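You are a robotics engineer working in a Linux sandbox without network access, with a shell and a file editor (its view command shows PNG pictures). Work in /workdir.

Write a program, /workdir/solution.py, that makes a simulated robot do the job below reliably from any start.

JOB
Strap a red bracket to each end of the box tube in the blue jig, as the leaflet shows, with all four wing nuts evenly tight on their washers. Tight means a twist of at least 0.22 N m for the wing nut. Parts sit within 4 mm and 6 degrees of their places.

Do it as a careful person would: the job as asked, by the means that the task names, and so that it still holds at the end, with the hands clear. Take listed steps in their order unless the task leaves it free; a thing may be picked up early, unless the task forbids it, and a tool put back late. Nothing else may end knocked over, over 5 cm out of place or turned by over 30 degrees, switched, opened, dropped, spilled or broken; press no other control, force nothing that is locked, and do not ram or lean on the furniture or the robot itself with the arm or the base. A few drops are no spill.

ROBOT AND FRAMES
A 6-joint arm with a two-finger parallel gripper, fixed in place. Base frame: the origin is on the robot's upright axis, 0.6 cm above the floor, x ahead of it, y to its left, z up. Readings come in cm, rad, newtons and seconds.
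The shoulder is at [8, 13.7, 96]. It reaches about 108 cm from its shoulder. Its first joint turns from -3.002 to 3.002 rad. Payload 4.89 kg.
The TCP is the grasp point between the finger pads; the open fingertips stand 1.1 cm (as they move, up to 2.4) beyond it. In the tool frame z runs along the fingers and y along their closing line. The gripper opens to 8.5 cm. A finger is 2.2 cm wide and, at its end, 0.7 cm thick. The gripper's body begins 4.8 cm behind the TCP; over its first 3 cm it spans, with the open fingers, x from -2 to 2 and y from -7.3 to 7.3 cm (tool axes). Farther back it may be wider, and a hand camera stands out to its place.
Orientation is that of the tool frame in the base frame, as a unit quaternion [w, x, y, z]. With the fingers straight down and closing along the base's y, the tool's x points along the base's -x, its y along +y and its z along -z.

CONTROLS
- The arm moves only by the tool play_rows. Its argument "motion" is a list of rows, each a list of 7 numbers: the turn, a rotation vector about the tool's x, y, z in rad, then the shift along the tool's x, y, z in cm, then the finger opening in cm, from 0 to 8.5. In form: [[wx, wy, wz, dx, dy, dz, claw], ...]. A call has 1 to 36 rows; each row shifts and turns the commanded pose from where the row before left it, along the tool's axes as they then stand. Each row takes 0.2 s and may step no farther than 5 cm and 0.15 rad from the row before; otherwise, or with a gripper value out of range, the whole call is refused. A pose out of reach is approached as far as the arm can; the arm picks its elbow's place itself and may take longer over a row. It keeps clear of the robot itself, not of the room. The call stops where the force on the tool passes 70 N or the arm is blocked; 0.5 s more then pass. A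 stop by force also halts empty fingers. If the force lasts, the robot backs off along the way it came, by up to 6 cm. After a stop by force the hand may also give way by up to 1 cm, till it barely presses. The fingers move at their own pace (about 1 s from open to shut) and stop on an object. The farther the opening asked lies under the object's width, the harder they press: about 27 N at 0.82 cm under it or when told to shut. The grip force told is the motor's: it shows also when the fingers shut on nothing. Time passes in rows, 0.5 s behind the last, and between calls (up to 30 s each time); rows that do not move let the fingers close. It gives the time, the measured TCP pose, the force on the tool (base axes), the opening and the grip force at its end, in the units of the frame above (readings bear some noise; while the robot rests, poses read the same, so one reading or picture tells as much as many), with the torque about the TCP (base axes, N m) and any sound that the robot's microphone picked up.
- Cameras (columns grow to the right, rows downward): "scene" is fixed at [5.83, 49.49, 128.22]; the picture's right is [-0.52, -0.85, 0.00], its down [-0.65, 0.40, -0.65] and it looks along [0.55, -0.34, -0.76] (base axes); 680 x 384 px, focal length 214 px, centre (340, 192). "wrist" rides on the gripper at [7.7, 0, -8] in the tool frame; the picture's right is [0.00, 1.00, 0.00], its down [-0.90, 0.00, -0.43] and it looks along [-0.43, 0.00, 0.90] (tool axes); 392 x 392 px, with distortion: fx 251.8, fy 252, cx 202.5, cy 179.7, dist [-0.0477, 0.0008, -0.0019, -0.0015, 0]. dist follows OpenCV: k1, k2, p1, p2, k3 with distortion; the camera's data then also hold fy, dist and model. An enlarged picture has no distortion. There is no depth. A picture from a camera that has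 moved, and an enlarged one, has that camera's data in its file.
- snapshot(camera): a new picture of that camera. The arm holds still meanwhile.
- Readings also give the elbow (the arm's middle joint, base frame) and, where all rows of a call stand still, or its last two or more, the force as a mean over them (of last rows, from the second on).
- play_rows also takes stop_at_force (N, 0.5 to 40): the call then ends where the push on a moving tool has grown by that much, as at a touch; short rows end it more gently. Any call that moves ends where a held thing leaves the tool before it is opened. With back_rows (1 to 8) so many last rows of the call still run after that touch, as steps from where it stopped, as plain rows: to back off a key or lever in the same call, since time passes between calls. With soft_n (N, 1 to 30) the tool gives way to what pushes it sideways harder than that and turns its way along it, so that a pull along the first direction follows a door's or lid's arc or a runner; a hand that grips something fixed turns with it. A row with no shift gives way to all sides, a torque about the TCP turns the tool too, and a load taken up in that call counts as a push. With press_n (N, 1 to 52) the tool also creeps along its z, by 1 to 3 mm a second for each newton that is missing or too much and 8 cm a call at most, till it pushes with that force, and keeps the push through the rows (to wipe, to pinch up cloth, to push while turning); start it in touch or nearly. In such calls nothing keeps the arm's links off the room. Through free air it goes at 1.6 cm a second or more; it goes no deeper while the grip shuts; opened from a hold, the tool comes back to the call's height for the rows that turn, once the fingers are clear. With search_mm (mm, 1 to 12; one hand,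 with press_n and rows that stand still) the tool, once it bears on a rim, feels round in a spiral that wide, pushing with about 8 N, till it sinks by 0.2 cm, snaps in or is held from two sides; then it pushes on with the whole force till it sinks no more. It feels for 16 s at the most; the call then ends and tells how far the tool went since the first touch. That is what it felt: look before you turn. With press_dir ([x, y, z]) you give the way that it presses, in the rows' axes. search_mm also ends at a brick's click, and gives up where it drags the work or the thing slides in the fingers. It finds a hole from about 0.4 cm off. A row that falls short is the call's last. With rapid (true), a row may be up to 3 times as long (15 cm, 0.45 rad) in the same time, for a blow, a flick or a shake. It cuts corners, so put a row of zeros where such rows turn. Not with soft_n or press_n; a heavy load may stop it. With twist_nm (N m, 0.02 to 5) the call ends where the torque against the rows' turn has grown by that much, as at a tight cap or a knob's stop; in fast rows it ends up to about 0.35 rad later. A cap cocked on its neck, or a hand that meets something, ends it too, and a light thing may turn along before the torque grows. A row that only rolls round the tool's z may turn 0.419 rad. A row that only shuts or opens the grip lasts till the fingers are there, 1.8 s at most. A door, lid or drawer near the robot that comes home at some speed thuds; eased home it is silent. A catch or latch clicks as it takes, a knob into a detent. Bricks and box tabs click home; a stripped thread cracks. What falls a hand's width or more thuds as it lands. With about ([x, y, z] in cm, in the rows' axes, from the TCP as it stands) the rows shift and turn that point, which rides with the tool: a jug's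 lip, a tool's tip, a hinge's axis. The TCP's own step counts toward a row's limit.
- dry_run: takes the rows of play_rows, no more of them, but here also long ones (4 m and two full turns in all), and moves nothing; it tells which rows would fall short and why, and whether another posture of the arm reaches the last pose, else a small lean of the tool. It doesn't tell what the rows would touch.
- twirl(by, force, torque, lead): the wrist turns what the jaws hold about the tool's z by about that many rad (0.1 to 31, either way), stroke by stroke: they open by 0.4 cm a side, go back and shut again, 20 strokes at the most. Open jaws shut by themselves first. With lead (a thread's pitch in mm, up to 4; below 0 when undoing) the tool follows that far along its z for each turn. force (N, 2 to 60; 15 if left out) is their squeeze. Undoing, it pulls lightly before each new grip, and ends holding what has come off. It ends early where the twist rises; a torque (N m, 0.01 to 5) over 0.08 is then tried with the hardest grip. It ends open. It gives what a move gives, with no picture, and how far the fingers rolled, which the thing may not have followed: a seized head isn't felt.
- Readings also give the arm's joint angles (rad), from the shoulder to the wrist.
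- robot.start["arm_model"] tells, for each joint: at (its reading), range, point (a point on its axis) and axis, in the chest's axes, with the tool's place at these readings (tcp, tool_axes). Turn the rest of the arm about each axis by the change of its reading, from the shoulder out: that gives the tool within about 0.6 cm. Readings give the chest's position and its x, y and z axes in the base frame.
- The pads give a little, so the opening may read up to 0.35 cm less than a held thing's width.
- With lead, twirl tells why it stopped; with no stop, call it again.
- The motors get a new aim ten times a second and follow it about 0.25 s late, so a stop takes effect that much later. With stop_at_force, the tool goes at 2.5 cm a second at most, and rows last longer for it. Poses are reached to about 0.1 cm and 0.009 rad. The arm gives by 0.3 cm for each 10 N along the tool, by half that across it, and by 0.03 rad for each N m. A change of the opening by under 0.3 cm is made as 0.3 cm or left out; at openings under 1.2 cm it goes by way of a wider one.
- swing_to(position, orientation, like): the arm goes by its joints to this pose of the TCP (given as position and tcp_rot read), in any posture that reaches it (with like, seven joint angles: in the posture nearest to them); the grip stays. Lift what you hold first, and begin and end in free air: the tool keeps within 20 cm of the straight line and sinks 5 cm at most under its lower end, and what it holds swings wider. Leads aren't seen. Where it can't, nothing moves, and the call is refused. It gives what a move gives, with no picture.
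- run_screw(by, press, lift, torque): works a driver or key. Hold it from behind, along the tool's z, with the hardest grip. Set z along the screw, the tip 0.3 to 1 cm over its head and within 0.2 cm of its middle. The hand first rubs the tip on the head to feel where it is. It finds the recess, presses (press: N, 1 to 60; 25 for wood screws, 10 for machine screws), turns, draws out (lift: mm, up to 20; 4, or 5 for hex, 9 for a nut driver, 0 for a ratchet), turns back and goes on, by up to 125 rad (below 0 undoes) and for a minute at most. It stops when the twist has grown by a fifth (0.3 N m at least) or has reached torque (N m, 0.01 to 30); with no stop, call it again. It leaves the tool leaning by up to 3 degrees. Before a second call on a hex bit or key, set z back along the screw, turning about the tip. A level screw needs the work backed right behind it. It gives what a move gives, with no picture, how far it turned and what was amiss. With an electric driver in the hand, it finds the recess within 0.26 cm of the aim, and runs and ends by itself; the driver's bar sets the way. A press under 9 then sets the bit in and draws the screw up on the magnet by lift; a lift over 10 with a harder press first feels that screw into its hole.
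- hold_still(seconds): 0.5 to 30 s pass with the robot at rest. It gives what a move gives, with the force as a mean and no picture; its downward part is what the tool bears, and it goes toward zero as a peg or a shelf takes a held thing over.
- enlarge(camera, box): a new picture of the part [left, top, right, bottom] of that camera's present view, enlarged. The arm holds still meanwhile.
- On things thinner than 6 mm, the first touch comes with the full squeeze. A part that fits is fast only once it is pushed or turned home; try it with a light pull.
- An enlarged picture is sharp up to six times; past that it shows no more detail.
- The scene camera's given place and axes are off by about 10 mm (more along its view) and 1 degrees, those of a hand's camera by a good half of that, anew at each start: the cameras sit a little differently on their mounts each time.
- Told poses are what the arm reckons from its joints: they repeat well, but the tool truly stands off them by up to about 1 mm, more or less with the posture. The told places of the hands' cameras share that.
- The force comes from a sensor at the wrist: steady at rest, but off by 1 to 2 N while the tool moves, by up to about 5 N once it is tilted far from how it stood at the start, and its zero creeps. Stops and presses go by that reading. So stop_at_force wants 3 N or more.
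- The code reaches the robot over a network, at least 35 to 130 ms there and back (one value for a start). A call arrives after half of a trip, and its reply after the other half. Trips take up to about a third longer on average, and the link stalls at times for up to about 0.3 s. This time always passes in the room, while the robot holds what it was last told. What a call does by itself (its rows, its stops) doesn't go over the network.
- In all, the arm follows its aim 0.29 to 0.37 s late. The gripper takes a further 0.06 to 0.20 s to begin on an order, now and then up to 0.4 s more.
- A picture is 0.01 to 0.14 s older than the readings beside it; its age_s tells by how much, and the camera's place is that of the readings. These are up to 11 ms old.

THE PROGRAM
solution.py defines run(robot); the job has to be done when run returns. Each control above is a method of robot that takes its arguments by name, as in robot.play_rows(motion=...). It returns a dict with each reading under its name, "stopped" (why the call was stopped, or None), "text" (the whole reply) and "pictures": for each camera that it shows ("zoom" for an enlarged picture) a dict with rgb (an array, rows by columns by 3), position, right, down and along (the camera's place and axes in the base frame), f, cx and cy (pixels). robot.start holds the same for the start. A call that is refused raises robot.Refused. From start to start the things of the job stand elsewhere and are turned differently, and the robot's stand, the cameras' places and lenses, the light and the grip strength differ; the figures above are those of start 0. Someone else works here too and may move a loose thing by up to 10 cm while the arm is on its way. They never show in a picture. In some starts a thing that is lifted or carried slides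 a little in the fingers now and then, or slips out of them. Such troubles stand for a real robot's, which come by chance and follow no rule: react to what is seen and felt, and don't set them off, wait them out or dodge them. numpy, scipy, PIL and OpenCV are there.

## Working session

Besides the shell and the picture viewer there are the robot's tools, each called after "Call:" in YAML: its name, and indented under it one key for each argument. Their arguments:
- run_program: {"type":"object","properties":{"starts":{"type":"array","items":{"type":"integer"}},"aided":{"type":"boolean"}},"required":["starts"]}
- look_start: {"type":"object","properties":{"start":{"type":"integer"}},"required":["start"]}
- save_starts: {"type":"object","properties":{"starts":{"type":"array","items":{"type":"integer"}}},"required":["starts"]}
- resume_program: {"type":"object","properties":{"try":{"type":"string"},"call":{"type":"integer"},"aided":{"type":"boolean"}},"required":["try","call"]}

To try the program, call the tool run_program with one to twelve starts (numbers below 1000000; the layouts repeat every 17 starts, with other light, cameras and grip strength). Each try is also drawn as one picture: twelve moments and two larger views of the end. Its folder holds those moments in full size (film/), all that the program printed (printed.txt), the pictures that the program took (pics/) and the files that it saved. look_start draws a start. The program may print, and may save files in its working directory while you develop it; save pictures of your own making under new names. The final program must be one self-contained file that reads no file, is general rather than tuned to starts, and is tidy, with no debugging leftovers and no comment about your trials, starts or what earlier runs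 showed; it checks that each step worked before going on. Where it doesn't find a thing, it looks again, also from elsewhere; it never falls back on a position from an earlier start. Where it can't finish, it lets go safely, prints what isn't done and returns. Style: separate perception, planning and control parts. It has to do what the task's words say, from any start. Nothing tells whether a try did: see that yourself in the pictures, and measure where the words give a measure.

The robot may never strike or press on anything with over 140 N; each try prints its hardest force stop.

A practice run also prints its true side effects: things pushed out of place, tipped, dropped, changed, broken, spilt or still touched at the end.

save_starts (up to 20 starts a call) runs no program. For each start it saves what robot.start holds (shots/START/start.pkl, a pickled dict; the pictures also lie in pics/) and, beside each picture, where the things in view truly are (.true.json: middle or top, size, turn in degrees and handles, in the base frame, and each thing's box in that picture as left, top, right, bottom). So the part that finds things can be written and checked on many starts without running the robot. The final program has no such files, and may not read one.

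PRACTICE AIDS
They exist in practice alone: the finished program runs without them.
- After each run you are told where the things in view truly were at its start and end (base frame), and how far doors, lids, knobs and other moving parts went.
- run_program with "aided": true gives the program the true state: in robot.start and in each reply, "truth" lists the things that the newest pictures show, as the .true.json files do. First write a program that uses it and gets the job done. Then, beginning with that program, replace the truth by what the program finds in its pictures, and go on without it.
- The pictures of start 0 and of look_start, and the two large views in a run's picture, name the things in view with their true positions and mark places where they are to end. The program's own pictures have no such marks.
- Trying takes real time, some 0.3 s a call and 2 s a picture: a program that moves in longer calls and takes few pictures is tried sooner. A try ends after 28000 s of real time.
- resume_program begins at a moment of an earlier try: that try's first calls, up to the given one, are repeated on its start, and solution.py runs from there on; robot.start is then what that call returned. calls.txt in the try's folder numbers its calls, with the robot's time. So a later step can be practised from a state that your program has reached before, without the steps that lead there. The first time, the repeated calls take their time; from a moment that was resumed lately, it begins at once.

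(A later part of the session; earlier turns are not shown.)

```bash
cd /workdir && cat src/d_fit.py src/e3_search.py src/f_kin.py
```

```text
# ======================================================================
# Perception: pictures, and fitting the shapes to their edges
# ======================================================================

class Picture:
    """An undistorted picture with its camera's pose. hand holds the boxes of the fingers that block its view."""

    COLOUR = np.array([[1 / 3, 1 / 3, 1 / 3], [2, -2, 0], [0.7, 0.7, -1.4]], np.float32)

    def __init__(self, shot, correction=np.eye(4)):
        self.rgb = np.asarray(shot["rgb"], np.uint8)
        self.told = pose(frame_zx(shot["along"], shot["right"]), shot["position"])
        self.f, self.centre = shot["f"], np.array([shot["cx"], shot["cy"]]) - 0.5
        self.size = np.array(self.rgb.shape[1::-1])
        self.camera = self.told @ correction
        self.tool, self.hand = None, Boxes.around([])
        self._slopes, self.tints = {}, {}

    @property
    def eye(self):
        return self.camera[:3, 3]

    def project(self, points):
        local = (points - self.eye) @ self.camera[:3, :3]
        return local[..., :2] / np.maximum(local[..., 2:], 0.1) * self.f + self.centre

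    def rays(self, uv):
        flat = (np.asarray(uv, float) - self.centre) / self.f
        return np.concatenate([flat, np.ones_like(flat[..., :1])], -1) @ self.camera[:3, :3].T

    def on_level(self, uv, z):
        way = self.rays(uv)
        return self.eye + way * (z - self.eye[2]) / np.minimum(way[..., 2:], -1e-3)

    def holds(self, uv, border=3):
        return ((uv > border) & (uv < self.size - 1 - border)).all(-1)

    def pixels_per_cm(self, point):
        return self.f / max(1.0, (point - self.eye) @ self.camera[:3, 2])

    def covered(self, boxes):
        """A mask of the pixels that these boxes cover."""
        mask = np.zeros(self.rgb.shape[:2], np.uint8)
        for middle, axes, half in zip(boxes.middle, boxes.axes, boxes.half):
            corners = middle + block(*zip(-half, half)) @ axes.T
            depth = (corners - self.eye) @ self.camera[:3, 2] - 1.5
            cuts = [corners[i] + (corners[j] - corners[i]) * depth[i] / (depth[i] - depth[j])
                    for i in np.nonzero(depth > 0)[0] for j in np.nonzero(depth <= 0)[0]]
            if depth.max() > 0:
                uv = self.project(np.array([*corners[depth > 0], *cuts]))
                cv2.fillConvexPoly(mask, cv2.convexHull(uv.round().astype(np.int32)), 1)
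        return mask > 0

    def slopes(self, blur):
        """The structure tensor (xx, xy, yy) of the colour's slope, relative to the local brightness."""
        blur = 0.8 * 1.5 ** max(0, round(math.log(blur / 0.8, 1.5)))
        if blur not in self._slopes:
            image = cv2.GaussianBlur(self.rgb.astype(np.float32) @ self.COLOUR.T, (0, 0), blur)
            image[..., 1:] /= image[..., :1] + 25
            gain = np.full_like(image, (blur + 0.5) / 8)
            gain[..., 0] /= cv2.blur(image[..., 0], (int(6 * blur) * 2 + 1,) * 2) + 20
            gx, gy = (cv2.Sobel(image, cv2.CV_32F, *d) * gain for d in ((1, 0), (0, 1)))
            self._slopes[blur] = np.stack([(gx * gx).sum(2), (gx * gy).sum(2), (gy * gy).sum(2)], -1)
        return self._slopes[blur]

    def edges(self, shape, T, screens=None):
        """The shape's edge points that show here: indices, weights, pixels and outward normals in the picture."""
        index, weight = shape.edges_seen(apply(inv(T), self.eye))
        points = apply(T, shape.points[index])
        uv = self.project(points)
        along = unit(self.project(points + 0.01 * shape.tangents[index] @ T[:3, :3].T) - uv)
        normal = along[:, ::-1] * (1, -1)
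        outward = self.project(points + 0.01 * (shape.side1 + shape.side2)[index] @ T[:3, :3].T) - uv
        normal[(normal * outward).sum(1) < 0] *= -1
        keep = self.holds(uv)
        for boxes in (self.hand, screens):
            if boxes is not None and keep.any():
                reach = np.linalg.norm(points[keep] - self.eye, axis=1)
                keep[keep] = boxes.entry(self.eye, points[keep]) > 1 - 0.15 / reach
        return index[keep], weight[keep], uv[keep], normal[keep]

    def trace(self, canvas, drawn, value, width):
        """Draws the edges of some (shape, pose) pairs on an image of this picture's size."""
        for shape, T in drawn:
            _, _, marks, normals = self.edges(shape, T)
            half = 0.7 * shape.step * min(self.pixels_per_cm(T[:3, 3]), self.f / 12) * normals[:, ::-1] * (1, -1)
            cv2.polylines(canvas, np.stack([marks - half, marks + half], 1).round().astype(np.int32), False, value, width)


def sample(image, uv):
    """An image's values at an array of pixels."""
    flat = np.reshape(uv, (-1, 2)).astype(np.float32)
    grid = np.concatenate([flat, np.zeros((1024 - len(flat) % 1024, 2), np.float32)]).reshape(-1, 1024, 2)
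    values = cv2.remap(image, grid, None, cv2.INTER_LINEAR, borderMode=cv2.BORDER_REPLICATE)
    return values.reshape(-1, *image.shape[2:])[:len(flat)].reshape(*np.shape(uv)[:-1], *image.shape[2:])


FAINT_EDGE = 0.04


def find_edges(picture, uv, normal, reach, outline=False):
    """Along each normal, the offset (pixels) of the likeliest edge within reach, and how distinct it is.

    On an outline the outermost edge is preferred, since shiny things have streaks inside.
    """
    steps = np.linspace(-1.3, 1.3, 27) * reach
    tensor = sample(picture.slopes(reach / 6), uv[:, None] + steps[:, None] * normal[:, None])
    nx, ny = normal[:, :1], normal[:, 1:]
    across = np.maximum(tensor[..., 0] * nx * nx + 2 * tensor[..., 1] * nx * ny + tensor[..., 2] * ny * ny, 0)
    aligned = (across / (tensor[..., 0] + tensor[..., 2] + 1e-9))[:, 1:-1] ** 2
    slope = np.sqrt(across)
    before, here, after = slope[:, :-2], slope[:, 1:-1], slope[:, 2:]
    distinct = aligned * here ** 2 / (here ** 2 + FAINT_EDGE ** 2) * ((here >= before) & (here > after))
    beyond = np.maximum.accumulate(np.pad(distinct, ((0, 0), (0, 1)))[:, :0:-1], axis=1)[:, ::-1]
    merit = distinct * here ** 0.2 * (1 - 0.6 * np.reshape(outline, (-1, 1)) * beyond ** 2)
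    best = np.argmax(merit * np.exp(-(steps[1:-1] / reach) ** 2), axis=1)
    pick = np.arange(len(uv)), best
    fine = 0.5 * (after[pick] - before[pick]) / np.maximum(2 * here[pick] - before[pick] - after[pick], 1e-9)
    return steps[1:-1][best] + np.clip(fine, -0.5, 0.5) * (steps[1] - steps[0]), distinct[pick]


def edge_gradient(picture, points, normal):
    """Pixels along each normal for a centimetre that its point moves along each base axis."""
    local = (points - picture.eye) @ picture.camera[:3, :3]
    slope = np.column_stack([normal, -(normal * local[:, :2]).sum(1) / local[:, 2]])
    return slope * (picture.f / local[:, 2:]) @ picture.camera[:3, :3].T


def agreement(slopes, weight, found):
    """The share of the edges that are found; less, if those that fix the place in some direction are lacking."""
    share = weight @ found / weight.sum() + 1e-9
    expected, seen = (slopes.T @ (slopes * w[:, None]) for w in (weight, weight * found / share))
    floor = 0.005 * np.trace(expected) * np.eye(3)
    weakest = np.linalg.eigvals(np.linalg.solve(expected + floor, seen + floor)).real.min()
    return float(share * min(1.0, weakest / 0.72))


FREE = (1, 1, 1, 3, 3, 3)
LEVEL = (1e-4, 1e-4, 1, 3, 3, 3)
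FLAT = (1e-4, 1e-4, 1, 3, 3, 1e-3)
NEAR = (0.3, 0.25, 0.2, 0.12, 0.08, 0.06)


def fit(shape, T, pictures, reach=NEAR, slack=FREE, screens=None, about=None):
    """Draws a pose onto the edges in some pictures. Gives the pose and the share of its edges that are there.

    reach lists how far (cm) edges are sought, round by round. slack tells how far the pose may
    turn about and shift along the base's axes, or those of the frame named about.
    Each picture may slide a little, as the arm's poses are not exact.
    """
    size = 6 + 2 * len(pictures)
    state = np.zeros(size)
    stiffness = np.concatenate([slack, np.full(size - 6, 0.03 if len(pictures) > 1 else 1e-4)]) ** -2.0
    axes, pivot = (np.eye(3), shape.middle) if about is None else (about[:3, :3], apply(inv(T), about[:3, 3]))
    score = 0.0
    for radius in reach if pictures else ():
        middle = apply(T, pivot)
        rows, misses, weights, distincts = [], [], [], []
        for k, picture in enumerate(pictures):
            index, weight, uv, normal = picture.edges(shape, T, screens)
            scale = picture.pixels_per_cm(middle)
            pixels = max(2.0, radius * scale)
            outline = shape.is_outline(apply(inv(T), picture.eye), index)
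            miss, distinct = find_edges(picture, uv + scale * state[6 + 2 * k:8 + 2 * k], normal, pixels, outline)
            points = apply(T, shape.points[index])
            slope = edge_gradient(picture, points, normal)
            row = np.zeros((len(index), size))
            row[:, :3], row[:, 3:6] = np.cross(points - middle, slope) @ axes, slope @ axes
            row[:, 6 + 2 * k:8 + 2 * k] = scale * normal
            rows.append(row / pixels)
            misses.append(miss / pixels)
            weights.append(weight)
            distincts.append(distinct)
        J, miss, weight, distinct = map(np.concatenate, (rows, misses, weights, distincts))
        if weight.sum() < 6:
            return T, 0.0
        step = np.zeros(size)
        for width in (1.0, 0.6, 0.4, 0.3):
            w = 2 * weight * distinct / (1 + ((miss - J @ step) / width) ** 2) ** 2
            step = np.linalg.solve(J.T @ (J * w[:, None]) + np.diag(stiffness), J.T @ (w * miss) - stiffness * state)
        state += step
        T = shifted(turned(T, axes @ step[:3], middle), axes @ step[3:6])
        score = agreement(J[:, 3:6], weight, distinct * np.exp(-((miss - J @ step) / 0.7) ** 2))
    return T, score


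def best_views(pictures, points, screens, count, least):
    """The pictures that show these points best, from different sides; each shows at least that share of them."""
    merits, centre = [], points.mean(0)
    for picture in pictures:
        inside = points[picture.holds(picture.project(points))]
        shown = np.sum(Boxes.join([picture.hand, screens]).entry(picture.eye, inside) > 0.99) / len(points)
        steep = unit(picture.eye - centre)[2]
        merits.append((shown >= least) * (shown * steep) ** 2 * min(picture.pixels_per_cm(centre), 16) ** 0.5)
    merits, chosen = np.array(merits), []
    while len(chosen) < count and merits.max(initial=0) > 0:
        best = merits.argmax()
        chosen.append(pictures[best])
        merits *= [0.5 if angle_between(p.eye - centre, chosen[-1].eye - centre) < 0.25 else 1 for p in pictures]
        merits[best] = 0
    return chosen


def guess(kind, pictures, rotations, centre, radius, world, but=(), most=4):
    """Rough (score, pose) pairs for such a thing lying, or kept on its board, in a square round a point."""
    over = np.append(centre[:2], world.bench + (8 if kind.small or any(thing.fitted for thing in world.things) else 2))
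    floors = {round(world.floor(point, *but), 1) for point in square(over, radius, 7)}
    levels = [(floor, rotations) for floor in (floors if kind.pinches else [world.bench])]
    if kind.perch:
        levels.append((world.bench + kind.perch, kind.lying([np.eye(3)])))
    found = [entry for floor, turns in levels
             for entry in sweep(pictures, kind, turns, np.append(centre[:2], floor), radius, world, but, most)]
    return sorted(found, key=lambda entry: -entry[0])


def best_fit(kind, poses, pictures, world, but=()):
    """The best (pose, score) that fitting gives from some rough poses."""
    screens = world.obstacles(*but)[1:]
    fits = [fit(kind.shape, T, pictures, (2 * kind.cell, *NEAR), FLAT if kind in BOARDS else FREE, screens) for T in poses]
    return max((found for found in fits if world.has_room(kind, found[0], *but)), key=lambda found: found[1], default=(None, 0.0))


def at_rest(thing, T, score, pictures, world):
    """The (pose, score) in which a thing lies exactly on what is under it, if that suits as well as the given one."""
    kind, shape = thing.kind, thing.shape
    middle = apply(T, shape.middle)
    for floor in (world.floor(middle + 0.1 * EZ, thing), world.bench + (kind.perch or 0)):
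        level = shape.resting(kind.level(T[:3, :3]), middle, floor)
        if np.abs(apply(level, shape.corners) - apply(T, shape.corners)).max() < 0.28:
            found = fit(shape, level, pictures, NEAR[2:], FLAT, world.obstacles(thing)[1:])
            DEV("at rest", score, found[1], "dz", apply(level, shape.middle)[2] - middle[2], "turn", gap(level, T)[1])  # DEV
            if found[1] > 0.8 * score:
                return found[0], max(score, found[1])
    return T, score


def recognise(thing, pictures, world):
    """The best (pose, score) for a thing in some close pictures of the place where it is thought to be."""
    kind = thing.kind

    def best_like(T):
        return best_fit(kind, [T] + [T @ change for change in kind.lookalikes], pictures, world, [thing])

    best = best_like(thing.pose)
    for rotations in (kind.lying, kind.tumbled) if kind.pinches else [lambda: [thing.pose[:3, :3]]]:
        if best[1] < kind.sure + 0.12 * (kind is NUT) and not thing.fitted:
            guesses = guess(kind, pictures, rotations(), thing.middle, 1 + 0.25 * kind.shape.radius, world, [thing], 10)
            T, score = best_fit(kind, [T for _, T in guesses[:12]], pictures, world, [thing])
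            if score > best[1]:
                best = max((T, score), best_like(T), key=lambda found: found[1])
            DEV("recognise", kind.name, rotations.__name__, best[1])  # DEV
    return best if best[0] is None else at_rest(thing, *best, pictures, world)


def fit_in_hand(thing, picture, pinch):
    """The (pose, score) of a held thing, which may have slid or swung about the pinch; the less, the likelier."""
    def merit(found):
        shift, turn = gap(pinch, found[0] @ inv(thing.pose) @ pinch)
        return found[1] - 0.14 * shift - 0.3 * turn

    swings = [pinch[:3, 1] * turn for turn in (0.08, 0.2, 0.4)] + [thing.pose[:3, 2] * turn for turn in (0.06, 0.12)]
    starts = ([thing.pose] + [turned(thing.pose, s * swing, pinch[:3, 3]) for swing in swings for s in (1, -1)]
              + [shifted(thing.pose, far * pinch[:3, [2, 0, 1]] @ heading(k * math.pi / 3)) for far in (0.4, 0.8) for k in range(6)])
    slack = (0.04, 0.1, 0.04, 0.15, 0.03, 0.1)
    return max((fit(thing.shape, T, [picture], NEAR, slack, about=pinch) for T in starts), key=merit)


def boards_under(brackets, bench):
    """Rough (score, pose) pairs for the batten board, which the brackets on it all but hide."""
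    poses = [bracket.pose @ inv(pose(rot(EZ * math.pi / 2), (x + 0.65, 0, 0))) for bracket in brackets for x in BATTENS]
    poses = [pose(frame_zx(EZ, T[:3, 0]), (*T[:2, 3], bench)) for T in poses if T[2, 2] > 0.9]
    return [(0.5 * sum(gap(T, other)[0] < 1 for other in poses), T) for T in poses]


def scan(kind, pictures, world, tile=9.0):
    """Where on the bench the pictures show such a thing that is not yet known, as (merit, score, pose)."""
    screens, found = world.obstacles()[1:], []
    guesses = boards_under(world.loose(BRACKET), world.bench) if kind is BATTEN_BOARD else []
    for centre in square(world.jig[:3, 3], 8 * tile, 9):
        points = square(centre + 0.5 * EZ, tile)
        points = points[world.on_bench(points, 1.0)]
        views = best_views(pictures, points, screens, 3, 0.15) if len(points) else []
        guesses += guess(kind, views, kind.lying(), centre, tile, world) if views else []
    for rough, T in sorted(guesses, key=lambda entry: -entry[0]):
        if len(found) < 14 and world.on_bench(apply(T, kind.shape.middle), 1.0) and world.has_room(kind, T):
            views = best_views(pictures, apply(T, kind.shape.points[::9]), screens, 4, 0.35)
            T, score = best_fit(kind, [T], views, world)
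            found.append((score + 0.7 * rough, score, T))
    return [entry for entry in found if entry[1] > 0]


def find_clutter(pictures, world, cell=0.25):
    """Spots on the bench with edges that no known thing explains, as (strength, place)."""
    X, Y = np.meshgrid(*(np.arange(low, high, cell) for low, high in BENCH.T))
    spots = apply(world.jig, np.stack([X, Y, np.full_like(X, 0.5)], -1))
    total, views = np.zeros((2, *X.shape))
    solid = world.obstacles()[1:]
    raised = solid[(solid.half[:, 2] > 0.65) | (solid.half[:, :2].min(1) < 4)]
    for picture in pictures:
        scale = picture.pixels_per_cm(picture.on_level(picture.size / 2, world.bench))
        bare = 1 - picture.covered(Boxes.join([picture.hand, raised]).grown(0.15)).astype(np.float32)
        picture.trace(bare, world.drawn(), 0, int(3 + 0.35 * scale))
        power = picture.slopes(0.06 * scale)[..., ::2].sum(2) ** 2
        uv = picture.project(spots)
        weight = picture.holds(uv) * unit(picture.eye - spots)[..., 2] ** 4 * min(scale, 14)
        total += weight * world.on_bench(picture.on_level(uv, world.bench), 0.7) * sample(bare * power / (power + 0.07 ** 4), uv)
        views += weight * (0.4 + 0.6 * sample(bare, uv))
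    strength = cv2.GaussianBlur(total, (0, 0), 0.8 / cell) / (cv2.GaussianBlur(views, (0, 0), 0.8 / cell) + 1)
    peaks = (strength == cv2.dilate(strength, np.ones((13, 13)))) & (strength > 0.1)
    return list(zip(strength[peaks], spots[peaks]))


def find_leaflet(pictures, world):
    """The pose of the leaflet, which stands at the bench's back."""
    shape = LEAFLET.shape
    guesses = [world.jig @ pose(None, (x, BENCH[1, 1] - 13, -PLATE)) for x in range(-20, 21, 5)]
    views = best_views(pictures, apply(guesses[4], shape.points[::9]), Boxes.around([]), 4, 0.1)
    fits = [fit(shape, T, views, (3, 3, 2, 1.5, 1, 0.6, 0.3, 0.2), FLAT) for T in guesses]
    return max(fits, key=lambda found: found[1])[0]


def candidates(kind, pictures, world, thorough):
    """Yields the poses in which the pictures seem to show such a thing that is not yet known, the likeliest first."""
    found = []
    if kind is NUT or (kind.small and thorough):
        found = [(2 * strength + 0.2, kind.shape.resting(np.eye(3), place, world.floor(place)))
                 for strength, place in find_clutter(pictures, world) if strength > 0.17]
    if kind is not NUT or thorough:
        found += [(merit, T) for merit, score, T in scan(kind, pictures, world) if score > 0.55 * kind.sure]
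    places = []
    for merit, T in sorted(found, key=lambda entry: -entry[0]):
        place = apply(T, kind.shape.middle)
        if all(norm(place - other) > 1.5 for other in places) and (kind is NUT or world.has_room(kind, T)):
            DEV("candidate", kind.name, merit, apply(inv(world.jig), place).round(1))  # DEV
            places.append(place)
            yield max(T @ kind.twins, key=lambda twin: twin[:3, 0] @ world.jig[:3, 0] + twin[2, 2])


# ======================================================================
# Planning: the arm's kinematics and the room it takes up
# ======================================================================

def fingertip(opening):
    """How far the fingertips stand beyond the TCP; they swing on an arc."""
    return math.sqrt(5.7 ** 2 - (opening / 2 - 0.55) ** 2) - 3.27


def finger_boxes(opening, sweep=None):
    """The two fingers in the tool frame; with sweep, all the room they take on the way to that opening."""
    other = opening if sweep is None else sweep
    y0, y1, z = min(opening, other) / 2, max(opening, other) / 2, max(fingertip(opening), fingertip(other))
    return Boxes.around(mirrored(block((-1.1, 1.1), (y0, y1 + 0.75), (z - 3.8, z)), "y")
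                        + mirrored(block((-0.9, 0.9), (y1 + 0.7, y1 + 1.25), (z - 3.8, z - 0.6)), "y"))


def knuckle_boxes(opening):
    y, z = opening / 2, fingertip(opening)
    return Boxes.around(mirrored(block((-1.5, 1.5), (y, y + 3.2), (z - 6.0, z - 3.8)), "y")
                        + mirrored(block((-2, 2), (0.6 * y, max(6.3, y + 3.1)), (-10.5, z - 5.6)), "y")
                        + [block((-2, 2), (-3, 3), (-10.5, -4.8))])


HAND_BODY = Boxes.join([
    Boxes.around([block((-3.8, 3.8), (-3.8, 3.8), (-19, -8.6)), block((-5.7, -3), (-1.5, 1.5), (-12.3, -7.7)),
                  block((3, 8), (-0.8, 0.8), (-12.5, -9))]),
    Boxes.around([block((-1.7, 1.7), (-2.2, 2.2), (-3.0, 0.5))]).at(pose(rot(EY * -0.443), (7.7, 0, -7.9)))])


def hand_boxes(opening, sweep=None):
    return Boxes.join([finger_boxes(opening, sweep), knuckle_boxes(opening).grown(0.15), HAND_BODY.grown(0.4)])


class Kinematics:
    """Closed-form kinematics of the six-joint arm in its elbow-up, wrist-out posture."""

    JOINTS = [0, 1, 3, 4, 5, 6]
    # Balls (middle, radius) that enclose the hand with room to spare.
    BALLS = np.array([(0, 0, -20, 6.3), (0, 0, -13, 7), (0, 4, -6, 6), (0, -4, -6, 6), (0, 0, 0, 8), (8, 0, -9, 6)])

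    def __init__(self, start):
        model = start["arm_model"]
        point = np.array(model["point"])[self.JOINTS]
        sideways = heading(model["at"][0] + math.pi / 2)
        self.base = point[0] + start["chest position"]
        self.limits = np.array(model["range"])[self.JOINTS] + (0.06, -0.06)
        self.limits[2, 0], self.limits[4] = 0.25, (0.3, 2.8)
        self.upper = norm(np.cross(point[2] - point[1], sideways))
        self.fore = norm(np.cross(point[3] - point[2], sideways))
        self.offset = (point[4] - point[0]) @ sideways
        along = np.array(model["tool_axes"])[:, 2]
        self.link = norm(np.cross(model["tcp"] - point[4], along))
        self.hand = (model["tcp"] - point[4]) @ along
        self.bodies = [Boxes.around(pieces).grown(0.8) for pieces in (
            [block((-4, 4), (-4.5, 5), (0, self.fore + 4))],
            [block((-4, 4), (-5, self.offset + 4), (-4, 4)),
             block((-5.8, self.link), (self.offset - 4, self.offset + 4), (-4, 4))],
            [block((-3.9, 3.9), (-3.9, 3.9), (-self.hand - 5.8, -19))])]

    def _frames(self, q):
        """Frames at the elbow, the wrist's first joint and the tool."""
        turn = rot(EZ * q[0])
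        elbow = pose(turn @ rot(EY * (q[1] + q[2])), self.base + turn @ rot(EY * q[1]) @ EZ * self.upper)
        wrist = pose(turn @ rot(EY * (q[1] + q[2] - q[3])), apply(elbow, EZ * self.fore))
        R = wrist[:3, :3] @ rot(EX * (math.pi / 2 - q[4])) @ np.diag([-1.0, 1, -1]) @ rot(EZ * q[5])
        return elbow, wrist, pose(R, apply(wrist, (self.link, self.offset, 0)) + R[:, 2] * self.hand)

    def forward(self, q):
        return self._frames(q)[2]

    def inverse(self, T, strict=True):
        """The joint angles for a tool pose, or None if it is out of reach (strict: or cramped)."""
        z = T[:3, 2]
        centre = T[:3, 3] - self.hand * z - self.base
        radius = math.hypot(centre[0], centre[1])
        if radius < 2 * self.offset:
            return None
        swing = azimuth(centre) - math.asin(self.offset / radius)
        out, sideways = heading(swing), heading(swing + math.pi / 2)
        pitch = math.atan2(-z @ out, -z[2])
        link = out * math.cos(pitch) - EZ * math.sin(pitch)
        r, h = (centre - self.link * link) @ out, centre[2] - self.link * link[2]
        cosine = (r * r + h * h - self.upper ** 2 - self.fore ** 2) / (2 * self.upper * self.fore)
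        if abs(cosine) > 1:
            return None
        elbow = math.acos(cosine)
        shoulder = math.atan2(r, h) - math.atan2(self.fore * math.sin(elbow), self.upper + self.fore * cosine)
        roll = math.atan2(link @ T[:3, 1], -link @ T[:3, 0])
        q = np.array([swing, shoulder, elbow, shoulder + elbow - pitch, angle_between(z, sideways), roll])
        if not strict:
            return q
        within = ((q > self.limits[:, 0]) & (q < self.limits[:, 1])).all()
        off_pedestal = min(r, centre @ out) > 30 or min(h, centre[2]) > 10
        return q if within and off_pedestal and self._off_forearm(T, out, shoulder, r * out + h * EZ) else None

    def _off_forearm(self, T, out, shoulder, wrist):
        """Whether the hand is well clear of the forearm; if it is not, the arm changes its posture unbidden."""
        elbow = self.upper * (math.sin(shoulder) * out + math.cos(shoulder) * EZ)
        along, balls = (wrist - elbow) / self.fore, apply(T, self.BALLS[:, :3]) - self.base - elbow
        apart = balls - np.minimum(balls @ along, self.fore)[:, None] * along
        return bool(((apart ** 2).sum(1) > (self.BALLS[:, 3] + 5.3) ** 2).all())

    def boxes(self, q):
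        """The forearm and the wrist."""
        return Boxes.join([body.at(T) for body, T in zip(self.bodies, self._frames(q))])
```

```bash
cd /workdir && cat dev/x12.py dev/brief.py dev/t_stuck.py dev/full.py dev/devhooks.py; sed -n 1,200p dev/lib.py
```

```text
# drop injection: lets go of things in mid-route (aided experiments only)
DEV_follow=Arm.follow
def body(robot):
    job=Job(robot,leaflet_seats()); rng=np.random.default_rng(int(abs(robot.start['position'][0])*1000+abs(job.world.jig[0,3])*1000))
    left=dict(DEV_DROPS)
    def follow(arm,poses):
        th=job.pilot.held
        if th is not None and left.get(th.kind.name,0)>0 and not job.upset and rng.random()<0.6:
            left[th.kind.name]-=1; k=int(rng.integers(0,min(len(poses),32))); part=[arm.aim,*poses[:k+3]]
            steps=[inv(a)@b for a,b in itertools.pairwise(part)]
            rows=np.array([[*rotvec(D[:3,:3]),*D[:3,3],arm.claw if i<k else min(8.5,arm.opening+1.2)] for i,D in enumerate(steps)]+[[0]*6+[min(8.5,arm.opening+1.2)]])
            arm._take(robot.play_rows(motion=rows.round(6).tolist(),rapid=True)); arm.aim=arm.pose; arm.grip(arm.claw)
            DEV('CHECK injected drop of',th.kind.name,apply(inv(job.world.jig),arm.pose[:3,3]).round())
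            raise Setback('injected drop')
        return DEV_follow(arm,poses)
    Arm.follow=follow
    job.tighten_round=lambda: True
    job.wrench.run_down=lambda nut: job.wrench.leave()
    job.seats[:]=job.seats[:DEV_UPTO]
    try: job.do()
    finally: print(shortcomings(job.seats))
def run(robot): DEV_run(body,robot)
DEV_DROPS={'strap':2,'tube':2,'bracket':4}; DEV_UPTO=5
import sys,re
# brief.py run [until-regex]: one line per state
out=[];cur=''
for l in open(f'/workdir/runs/{sys.argv[1]}/log.txt'):
    if len(sys.argv)>2 and re.search(sys.argv[2],l): break
    m=re.match(r'\[(-?\d+)\|(\d+)\] +(.*)',l)
    if not m: continue
    t=m[3]; w=t.split()
    def err():
        e=re.search(r'truth-fit \[(.*?)\]',t)
        d=sum(float(x)**2 for x in e[1].split())**.5 if e else 0
        return f'!{d:.2f}' if d>.22 else ''
    if t.startswith('state'): out.append(cur); cur=f'{w[1]}@{m[1]} {float(w[3]):.0f}s:'
    elif t.startswith('====='): cur+=' '+''.join(x[0].upper() for x in w[1:-2] if x!='wing')+w[-2]
    elif w[0]=='TIGHT': cur+=f' T{float(w[-3]):.2f}@{float(w[-1]):.1f}'
    elif t.startswith('examine'): cur+=' '+re.match(r'examine (?:wing )?(.*?) at',t)[1].replace(' 0.','.')+err()+(f"/{float(re.search(r'tilt (\S+)',t)[1]):.0f}" if 'nut' in t or 'strap' in t else '')
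    elif t.startswith('in hand'): cur+=' h'+re.search(r' 0(\.\d+) at',t)[1]+err()
    elif t.startswith('last look'): cur+=' l'+re.search(r' 0(\.\d+) at',t)[1]
    elif t.startswith('plan'): cur+=' '+t[t.index('['):].replace(' ','')
    elif t.startswith('height'): cur+=f' H{float(w[1]):.2f}'
    elif t.startswith('first stroke'): cur+=f' sunk{w[3]}'
    elif t.startswith('gripped'): cur+=f' g{float(w[1]):.2f}'
    elif w[0] in('SETBACK','rough','pull','SNUG','TIGHT','real','Traceback','CHECK'): cur+=' '+t[:70]
    elif t.startswith('>>') and not re.search('torque grew|push on|push grew',t): cur+=' '+t[13:90]
print('\n'.join(out+[cur]))
exec(open('/workdir/dev/lib.py').read())
def DEV(*a): pass
L,S,W,kin=state_of(sys.argv[1],int(sys.argv[2])); P=Planner(kin,W); kind=KINDS[sys.argv[3]]
W.things=[t for t in W.things if t.fitted or not t.kind.pinches]
job=Job.__new__(Job); job.world,job.planner=W,P
seat=[s for s in leaflet_seats() if s.kind is kind][3]; rng=np.random.default_rng(0); res=[]; t0=time.time()
while len(res)<int(sys.argv[4]):
    p=np.array([rng.uniform(-20,33),rng.uniform(-14,19),1.5]); c=apply(W.jig,p)
    R=rot(EZ*rng.uniform(0,6.3))@kind.rests[rng.choice([0,1,2,4,5,8,9]) if kind is NUT else int(sys.argv[5])][0]
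    th=Thing(kind,kind.shape.resting(R,c,W.floor(c)))
    if W.obstacles().grown(-0.05).distance(apply(th.pose,kind.shape.points)).min()<=0: continue
    W.things.append(th); h=job.plan(th,seat); r='ok' if h else 'rough' if P.rough_hop(th) else 'STUCK'; W.things.remove(th); res.append(r)
    if r!='ok': print(r,p[:2].round(1),round(math.degrees(math.acos(R[2,2]))),end='; ')
print(); print({r:res.count(r) for r in set(res)},time.time()-t0)
DEV_plain=run
def run(robot): DEV_run(DEV_plain,robot)
import pickle,time,traceback
DEVLOG={'pics':[],'events':[]}
np.set_printoptions(precision=3,suppress=True,linewidth=170)
DEVTXT=[]; DEVT0=time.time()
def DEV_picture(p,eye):
    p.id=len(DEVLOG['pics'])
    DEVLOG['pics'].append(dict(png=cv2.imencode('.png',p.rgb)[1],told=p.told,camera=p.camera,f=p.f,centre=p.centre,tool=p.tool,opening=eye.arm.opening,t=eye.arm.reply['time_s']))
def DEV(*a):
    DEVTXT.append(f"[{len(DEVLOG['pics'])-1}|{DEVLOG.get('calls',0)}] "+' '.join(f'{x:.3f}' if isinstance(x,(float,np.floating)) else str(x) for x in a))
def DEV_event(name,**k): DEVLOG['events'].append(dict(name=name,pic=len(DEVLOG['pics'])-1,**k))
class DEV_Robot:
    def __init__(s,r): s._r=r; s.start=r.start; s.Refused=r.Refused; DEVLOG['calls']=0; DEVLOG['truth']={}
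    def __getattr__(s,n):
        def f(**k):
            r=getattr(s._r,n)(**k); DEVLOG['calls']+=1
            if 'truth' in r: DEVLOG['truth'][len(DEVLOG['pics'])]=r['truth']
            extra=[l for l in r['text'].split('\n') if l.split(':')[0] not in ('time_s','position','tcp_rot','wrist_force','torque','opening','finger_force','joint angles','elbow','chest position','chest axes','taken','mean force') and not l.startswith('joints allow') and not l.startswith('stops so far') and 'times; it has' not in l and 'changed by as much as was asked' not in l]
            if extra: DEV('   >>',n,' / '.join(extra)[:400])
            return r
        return f
def DEV_run(body,robot):
    try: body(DEV_Robot(robot))
    except Exception: DEV(traceback.format_exc()); print(traceback.format_exc()[-600:])
    DEV('real',time.time()-DEVT0,'cpu',time.process_time())
    pickle.dump(DEVLOG,open('log.pkl','wb')); open('log.txt','w').write('\n'.join(DEVTXT)+'\n')

DEV_NAMES={'strap':'black bolt strap','tube':'box tube','bracket':'red angle bracket','washer':'large washer'}
def DEV_fit(tag,thing,T,score,pictures,world,frame=None):
    F=world.jig if frame is None else frame; c=thing.shape.middle if frame is None else apply(inv(thing.pose),frame[:3,3])
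    mid=apply(T,thing.shape.middle); tr=''
    if DEVLOG['truth']:
        cand=[t for t in DEVLOG['truth'][max(DEVLOG['truth'])] if t['name']==DEV_NAMES.get(thing.kind.name,thing.kind.name)]
        if cand:
            t=min(cand,key=lambda t:norm(t['centre']-mid)); tr=f"| truth-fit {((t['centre']-mid)@F[:3,:3]).round(2)} tilt {t['tilt']}"
    DEV(tag,thing.kind.name,f'{score:.2f} at',apply(inv(world.jig),mid).round(2),f'tilt {math.degrees(angle_between(T[:3,2],EZ)):.1f} moved',((apply(T,c)-apply(thing.pose,c))@F[:3,:3]).round(2),np.degrees(rotvec(T[:3,:3]@thing.pose[:3,:3].T)@F[:3,:3]).round(1),tr)
    DEV_event('fit',tag=tag,kind=thing.kind.name,T=T,score=score,pics=[p.id for p in pictures],world=[(t.kind.name,t.pose) for t in world.things if t is not thing],jig=world.jig,prior=thing.pose)

def DEV_state(job):
    W=job.world
    DEV_event('state',call=DEVLOG['calls']+DEVLOG.get('base',0),D=job.scout.eye.correction,jig=W.jig,world=[(t.kind.name,t.pose) for t in W.things],flags=[(t.exact,t.fitted,list(t.misses)) for t in W.things],
              seats=[W.things.index(s.part) if s.part else None for s in job.seats],claw=job.arm.claw,aim=job.arm.aim)
    DEV('state',sum(e['name']=='state' for e in DEVLOG['events'])-1,'t',job.arm.reply['time_s'],'real',round(time.time()-DEVT0),'cpu',round(time.process_time()))
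import pickle,sys,glob,time
for _f in sorted(glob.glob('/workdir/src/*.py')): exec(compile(open(_f).read(),_f,'exec'))
np.set_printoptions(precision=3,suppress=True,linewidth=170)
def draw(pic,items,sc=2,screens=None,label=None):
    im=cv2.resize(pic.rgb[:,:,::-1],None,fx=sc,fy=sc,interpolation=cv2.INTER_CUBIC if sc>=1 else cv2.INTER_AREA)
    for k,(sh,T) in enumerate(items):
        i,w,uv,n=pic.edges(sh,T,screens)
        for p,m in zip((uv+.5)*sc-.5,n):
            t=np.array([m[1],-m[0]])*1.0
            cv2.line(im,tuple(((p-t)*16).round().astype(int)),tuple(((p+t)*16).round().astype(int)),[(0,255,255),(255,0,255),(0,255,0),(255,255,0)][k%4],1,cv2.LINE_AA,4)
    if label: cv2.putText(im,label,(4,14),0,0.45,(0,0,0),3); cv2.putText(im,label,(4,14),0,0.45,(255,255,255),1)
    return im
def sheet(ims,n,out='/workdir/v/a.png'):
    H=max(i.shape[0] for i in ims);W=max(i.shape[1] for i in ims)
    ims=[np.pad(i,((0,H-i.shape[0]),(0,W-i.shape[1]),(0,0))) for i in ims]
    while len(ims)%n: ims.append(ims[0]*0)
    cv2.imwrite(out,np.vstack([np.hstack(ims[i:i+n]) for i in range(0,len(ims),n)]))
def measure(build,P,obs,reach=(0.3,0.2,0.15,0.1,0.07,0.05,0.05),fixed=(),prior=0.15):
    """obs: list of [picture,T]; each picture has its own free pose. Fits the parameters in P."""
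    from scipy.spatial import cKDTree
    keys=[k for k in P if k not in fixed]; P=dict(P)
    for r in reach:
        sh=build(**P); D=[]
        feat=lambda s:np.hstack([s.points,(s.side1+s.side2)*2,np.abs(s.tangents)])
        for k in keys:
            s2=build(**{**P,k:P[k]+1e-3}); d,j=cKDTree(feat(s2)).query(feat(sh))
            dd=s2.points[j]-sh.points; dd-=sh.tangents*(dd*sh.tangents).sum(1)[:,None]; dd/=1e-3; dd[np.linalg.norm(dd,axis=1)>5]=0; D.append(dd)
        D=np.array(D); n=len(keys); N=n+6*len(obs); Js=[];ms=[];ws=[]
        for k,(pic,T) in enumerate(obs):
            i,w,uv,nr=pic.edges(sh,T); mid=apply(T,sh.middle); px=max(2,r*pic.pixels_per_cm(mid))
            m,ds=find_edges(pic,uv,nr,px); pts=apply(T,sh.points[i]); g=edge_gradient(pic,pts,nr)
            J=np.zeros((len(i),N)); J[:,:n]=np.einsum('kpi,pi->pk',D[:,i],g@T[:3,:3]); J[:,n+6*k:n+6*k+3]=np.cross(pts-mid,g); J[:,n+6*k+3:n+6*k+6]=g
            Js.append(J/px);ms.append(m/px);ws.append(w*ds)
        J,m,w0=map(np.concatenate,(Js,ms,ws)); x=np.zeros(N)
        for wd in (1,.6,.4,.3):
            w=w0/(1+((m-J@x)/wd)**2)**2; x=np.linalg.solve(J.T@(J*w[:,None])+np.diag([prior**-2*.3]*n+[1]*(N-n)),J.T@(w*m))
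        for k,v in zip(keys,x): P[k]+=v
        for k,o in enumerate(obs): o[1]=shifted(turned(o[1],x[n+6*k:n+6*k+3],apply(o[1],sh.middle)),x[n+6*k+3:n+6*k+6])
    print({k:round(float(v),3) for k,v in P.items()}); return P
def logpic(e,D=np.eye(4)):
    t,r,p=e; pic=Picture(p,D); w,x,y,z=r['tcp_rot']; pic.tool=pose(Rotation.from_quat([x,y,z,w]).as_matrix(),r['position']); pic.r=r
    pic.hand=Boxes.join([finger_boxes(r['opening']),knuckle_boxes(r['opening'])]).grown(.2).at(pic.tool); return pic
D3=pose(rot([-0.006,-0.007,0.002]),[0.105,-0.352,0.916])
def mkpic(e,D=None):
    rgb=cv2.imdecode(e['png'],1); t=e['told']
    p=Picture(dict(rgb=rgb,along=t[:3,2],right=t[:3,0],position=t[:3,3],f=e['f'],cx=e['centre'][0]+.5,cy=e['centre'][1]+.5))
    p.camera=e['camera'] if D is None else t@D; p.tool=e['tool']; o=e['opening']; p.opening=o
    p.hand=Boxes.join([finger_boxes(o).grown(0.08), knuckle_boxes(o).grown(0.1)]).at(p.tool); return p
def survey_log(s):
    f=[g for k in ('009','010','011') for g in glob.glob(f'/workdir/runs/{k}_start{s}/log.pkl')][0]; L=pickle.load(open(f,'rb'))
    c=[e for e in L['events'] if e['name']=='cal'][0]; L['J'],L['D'],L['mount']=c['J'],c['D'],c['mount']
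    L['things']=list({(t['name'],tuple(t['centre'])):t for v in L['truth'].values() for t in v}.values())
    L['P']=[mkpic(e,c['D']) for e in L['pics']]; return L
def DEV(*a): print(*a)
exec(open('/workdir/dev/truthw.py').read())
KINDS={k.name:k for k in list(globals().values()) if isinstance(k,Kind)}
def load(run):
    return pickle.load(open(sorted(glob.glob(f'/workdir/runs/*{run}/log.pkl'))[-1],'rb'))
def ev_world(e):
    W=World(e['jig']); W.things=[Thing(KINDS[n],T) for n,T in e['world']]; return W
DEV_NAMES={'strap':'black bolt strap','tube':'box tube','bracket':'red angle bracket','washer':'large washer'}
def state_of(run,k):
    L=load(run); S=[e for e in L['events'] if e['name']=='state'][k]; W=ev_world(S); W.surveyed=True
    for t,(e,f,m) in zip(W.things,S['flags']): t.exact,t.fitted,t.misses=e,f,m
    return L,S,W,Kinematics(pickle.load(open('/workdir/shots/0/start.pkl','rb')))
```

```bash
cd /workdir && python dev/brief.py 040_start4 | cut -c1-260 | sed -n 18,40p; echo; python dev/brief.py 040_start15 | cut -c1-260 | sed -n 14,36p
```

```text
16@211 1204s: strap.64/0 Lstrap strap.54/98 strap.49/97 batten board.58!2.09 [(27,70,0.78,4.6)] l.60 g0.75 h.54!0.30 h.55!0.34 H0.27 strap.63/0
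17@229 1288s: tube [(0,0,4.0,0.2)] l.87 g4.00 h.86!0.38 h.72!0.33 H0.07 tube.64!0.30
18@235 1333s: Lbracket strap.59/0 bracket.63 [(52,40,0.3,4.9),(50,40,3.8,1.8)] l.53 g0.28 heard: thud CHECK injected drop of bracket [-21.  -7.  30.] SETBACK injected drop bracket.19!13.83 bracket.35!3.72 SETBACK a bracket is not where it was
19@258 1536s: tube.71 Lbracket strap.59/0 bracket.84 batten board.58!2.09 [(0,0,3.8,1.1)] l.88 g3.80 h.86 CHECK injected drop of bracket [-10.  -0.  13.] SETBACK injected drop bracket.32!11.28 bracket.73 batten board.59!2.09
20@284 1690s: tube.70 Lbracket strap.63/0 [(53,40,0.3,2.9),(30,60,3.8,2.7)] l.74 g0.28
21@291 1739s: Lbracket bracket.67 [(30,60,3.8,2.7)] l.71 g3.80 h.63 CHECK injected drop of bracket [-9. -4. 15.] SETBACK injected drop bracket.29!11.40 bracket.62 batten board.57!2.09
22@308 1876s: tube.69!0.32 Lbracket strap.62/0 [(42,50,0.3,1.9),(30,60,3.8,2.1)] l.42 SETBACK the bracket has been moved
23@315 1898s: Lbracket bracket.64 [(42,50,0.3,2.3),(50,40,3.8,1.8)] g0.28
24@318 1937s: Lbracket bracket.67 [(50,40,3.8,1.8)] l.81 g3.80 h.68 h.67 H0.02 h.67 bracket.74
25@328 1992s: Rbracket strap.61/0 bracket.43!3.75 bracket.43!3.57 bracket.36!3.08 bracket.81 bracket.77 rough hop bracket 5.416 [ 0.225  0.102 -0.969] l.72 g5.40
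26@381 2363s: Rbracket bracket.82 rough hop bracket 4.297 [-0.135  0.208 -0.969] l.83 SETBACK the fingers met something on their way round the bracket
27@385 2388s: Rbracket bracket.82 rough hop bracket 5.040 [ 0.211  0.129 -0.969] SETBACK the fingers met something on their way round the bracket
28@388 2416s: Rbracket bracket.82 rough hop bracket 5.473 [-0.322  0.219 -0.921] g5.15
29@391 2463s: Rbracket bracket.74 rough hop bracket 5.868 [ 0.  0. -1.] l.75 g4.95 stopped in row 5: the held thing left the tool; the commanded pose is now the
30@395 2505s: Rbracket bracket.82 rough hop bracket 5.653 [ 0.088  0.379 -0.921] l.73 g5.55
31@399 2567s: Rbracket bracket.76 rough hop bracket 4.121 [ 0.244  0.038 -0.969] l.71 SETBACK the fingers met something on their way round the bracket
32@403 2590s: Rbracket bracket.80 rough hop bracket 2.781 [-0.137  0.206 -0.969] l.79 SETBACK the fingers met something on their way round the bracket
33@407 2614s: Rbracket bracket.84 rough hop bracket 2.781 [-0.137  0.206 -0.969] SETBACK the fingers met something on their way round the bracket
34@410 2638s: Rbracket bracket.78 rough hop bracket 7.218 [ 0.  0. -1.] g4.72
35@413 2683s: Rbracket bracket.83 rough hop bracket 5.725 [ 0.335  0.199 -0.921] l.80 g5.55 stopped in row 4: the held thing left the tool; the commanded pose is now the SETBACK the bracket is caught on something bracket.82 batten board.63!2.09
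36@423 2747s: Rbracket rough hop bracket 6.738 [ 0.  0. -1.] g5.20
37@423 2776s: Rbracket bracket.81 rough hop bracket 6.849 [ 0.  0. -1.] l.78 g4.55 stopped in row 6: the held thing left the tool; the commanded pose is now the SETBACK the bracket is caught on something bracket.83 batten board.49!2.09
38@433 2835s: Rbracket rough hop bracket 5.838 [ 0.239 -0.063 -0.969] l.80 g5.65

12@163 940s: Lstrap rough hop tube 3.950 [ 0.  0. -1.] l.79 g4.15
13@164 973s: Lstrap strap.51/92 [(62,30,0.78,2.5)] l.44 g0.78 h.56 h.57 H0.07 strap.62/0
14@173 1034s: tube tube.87 [(0,0,4.0,0.2)] l.74 g4.00 h.86 h.83 H0.00 tube.71
15@182 1089s: Lbracket strap.62/0 bracket.83 [(0,0,3.8,0.8)] l.92 g3.81 h.88 CHECK injected drop of bracket [-10.  -0.  12.] SETBACK injected drop bracket.70 bracket.69 batten board.58!2.12
16@199 1194s: tube.77 Lbracket strap.61/0 [(40,50,0.3,3.2),(40,50,3.8,2.4)] l.70 g0.28
17@206 1245s: Lbracket bracket.61 [(40,50,3.8,2.4)] l.45 SETBACK the bracket has been moved
18@210 1263s: Lbracket bracket.67 [(40,50,3.8,3.9)] g3.81 h.72 CHECK injected drop of bracket [-10.  -1.  21.] SETBACK injected drop bracket.78 bracket.82 batten board.74!2.12
19@223 1336s: tube.76 Lbracket strap.65/0 rough hop bracket 2.221 [ 0.243 -0.047 -0.969] l.77 SETBACK the fingers met something on their way round the bracket
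20@230 1370s: tube.77 Lbracket bracket.82 rough hop bracket 2.223 [ 0.243 -0.047 -0.969] SETBACK the fingers met something on their way round the bracket
21@236 1403s: tube.59!0.26 strap.66/0 tube tube.79 bracket.79
22@248 1442s: Lbracket rough hop bracket 5.284 [ 0.  0. -1.] SETBACK the fingers met something on their way round the bracket
23@248 1457s: tube.80 Lbracket strap.65/0 bracket.82 rough hop bracket 5.651 [ 0.207  0.33  -0.921] SETBACK the fingers met something on their way round the bracket
24@257 1499s: tube.66!0.24 Lbracket strap.64/0 bracket.80 rough hop bracket 5.651 [ 0.207  0.33  -0.921] SETBACK the fingers met something on their way round the bracket
25@266 1546s: tube.45!0.51 strap.64/0 tube tube.79 bracket.81
26@278 1584s: Lbracket rough hop bracket 5.266 [ 0.  0. -1.] SETBACK the fingers met something on their way round the bracket
27@278 1600s: tube.77 Lbracket strap.64/0 bracket.79 rough hop bracket 4.128 [ 0.206 -0.138 -0.969] SETBACK the fingers met something on their way round the bracket
28@287 1645s: tube.78 Lbracket strap.64/0 bracket.80 rough hop bracket 4.128 [ 0.206 -0.138 -0.969] SETBACK the fingers met something on their way round the bracket
29@296 1689s: tube.58!0.25 Lbracket strap.64/0 bracket.80 rough hop bracket 6.567 [ 0.319  0.223 -0.921] SETBACK the fingers met something on their way round the bracket
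30@305 1737s: tube.76 Lbracket bracket.81 batten board.73!2.12 rough hop bracket 1.247 [ 0.  0. -1.] SETBACK the fingers met something on their way round the bracket
31@314 1782s: tube.80 Lbracket strap.65/0 bracket.82 rough hop bracket 6.724 [ 0.319  0.223 -0.921] SETBACK the fingers met something on their way round the bracket
32@323 1824s: tube.77 Lbracket bracket.80 batten board.73!2.12 rough hop bracket 2.432 [ 0.04   0.244 -0.969] SETBACK the fingers met something on their way round the bracket
33@332 1868s: tube.77 Lbracket strap.65/0 bracket.81 rough hop bracket 2.428 [ 0.04   0.244 -0.969] SETBACK the fingers met something on their way round the bracket
34@341 1914s: tube.53!0.50 strap.64/0 tube tube.79 bracket.83
```

```bash
cd /workdir && python dev/show.py 040_start15 1 3 220 221 222 && cp v/a.png v/b.png && python dev/show.py 040_start4 1 3 382 383 384 && cat dev/show.py dev/t_plan.py
```

```text
exec(open('/workdir/dev/lib.py').read())
# show.py run scale ncols ids...   (a-b ranges)
L=load(sys.argv[1]); sc=float(sys.argv[2]); ids=[]
for a in sys.argv[4:]: ids+=list(range(int(a.split('-')[0]),int(a.split('-')[-1])+1))
ims=[]
for i in ids:
    if i>=len(L['pics']): break
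    ev=[e for e in L['events'] if e['name']=='fit' and i in e['pics']][-2:]
    ims.append(draw(mkpic(L['pics'][i]),[(KINDS[e['kind']].shape,e['T']) for e in ev],sc,label=f"{i} "+' '.join(f"{e['tag']} {e['score']:.2f}" for e in ev)))
sheet(ims,int(sys.argv[3]))
exec(open('/workdir/dev/lib.py').read())
G={}; OUT=[]
def DEV(*a): OUT.append(str(a[-1]).replace(' ','') if a[0]=='plan' else 'ROUGH')
kinds=sys.argv[1].split(',')
for s in map(int,sys.argv[2:]):
    L=survey_log(s); J=L['J']; W=truth_world(uniq(L['things']),J); W.surveyed=True; kin=Kinematics(pickle.load(open(f'/workdir/shots/{s}/start.pkl','rb')))
    P=Planner(kin,W); P._grasps=G; t=time.time(); OUT.clear()
    W.things=[t for t in W.things if t.kind is not NUT]
    job=Job.__new__(Job); job.world,job.planner=W,P
    for seat in leaflet_seats()[:9]:
        th=min(W.loose(seat.kind),key=lambda t:norm(t.middle-seat.aim(W)[:3,3]),default=None)
        if th is None: continue
        if seat.kind.name in kinds and job.plan(th,seat) is None: OUT.append('NOPLAN '+seat.name)
        th.pose=J@seat.place; th.fitted=True
    print(s,round(time.time()-t),' '.join(OUT))
print({k.name:len(g.poses) for k,g in G.items()})
```

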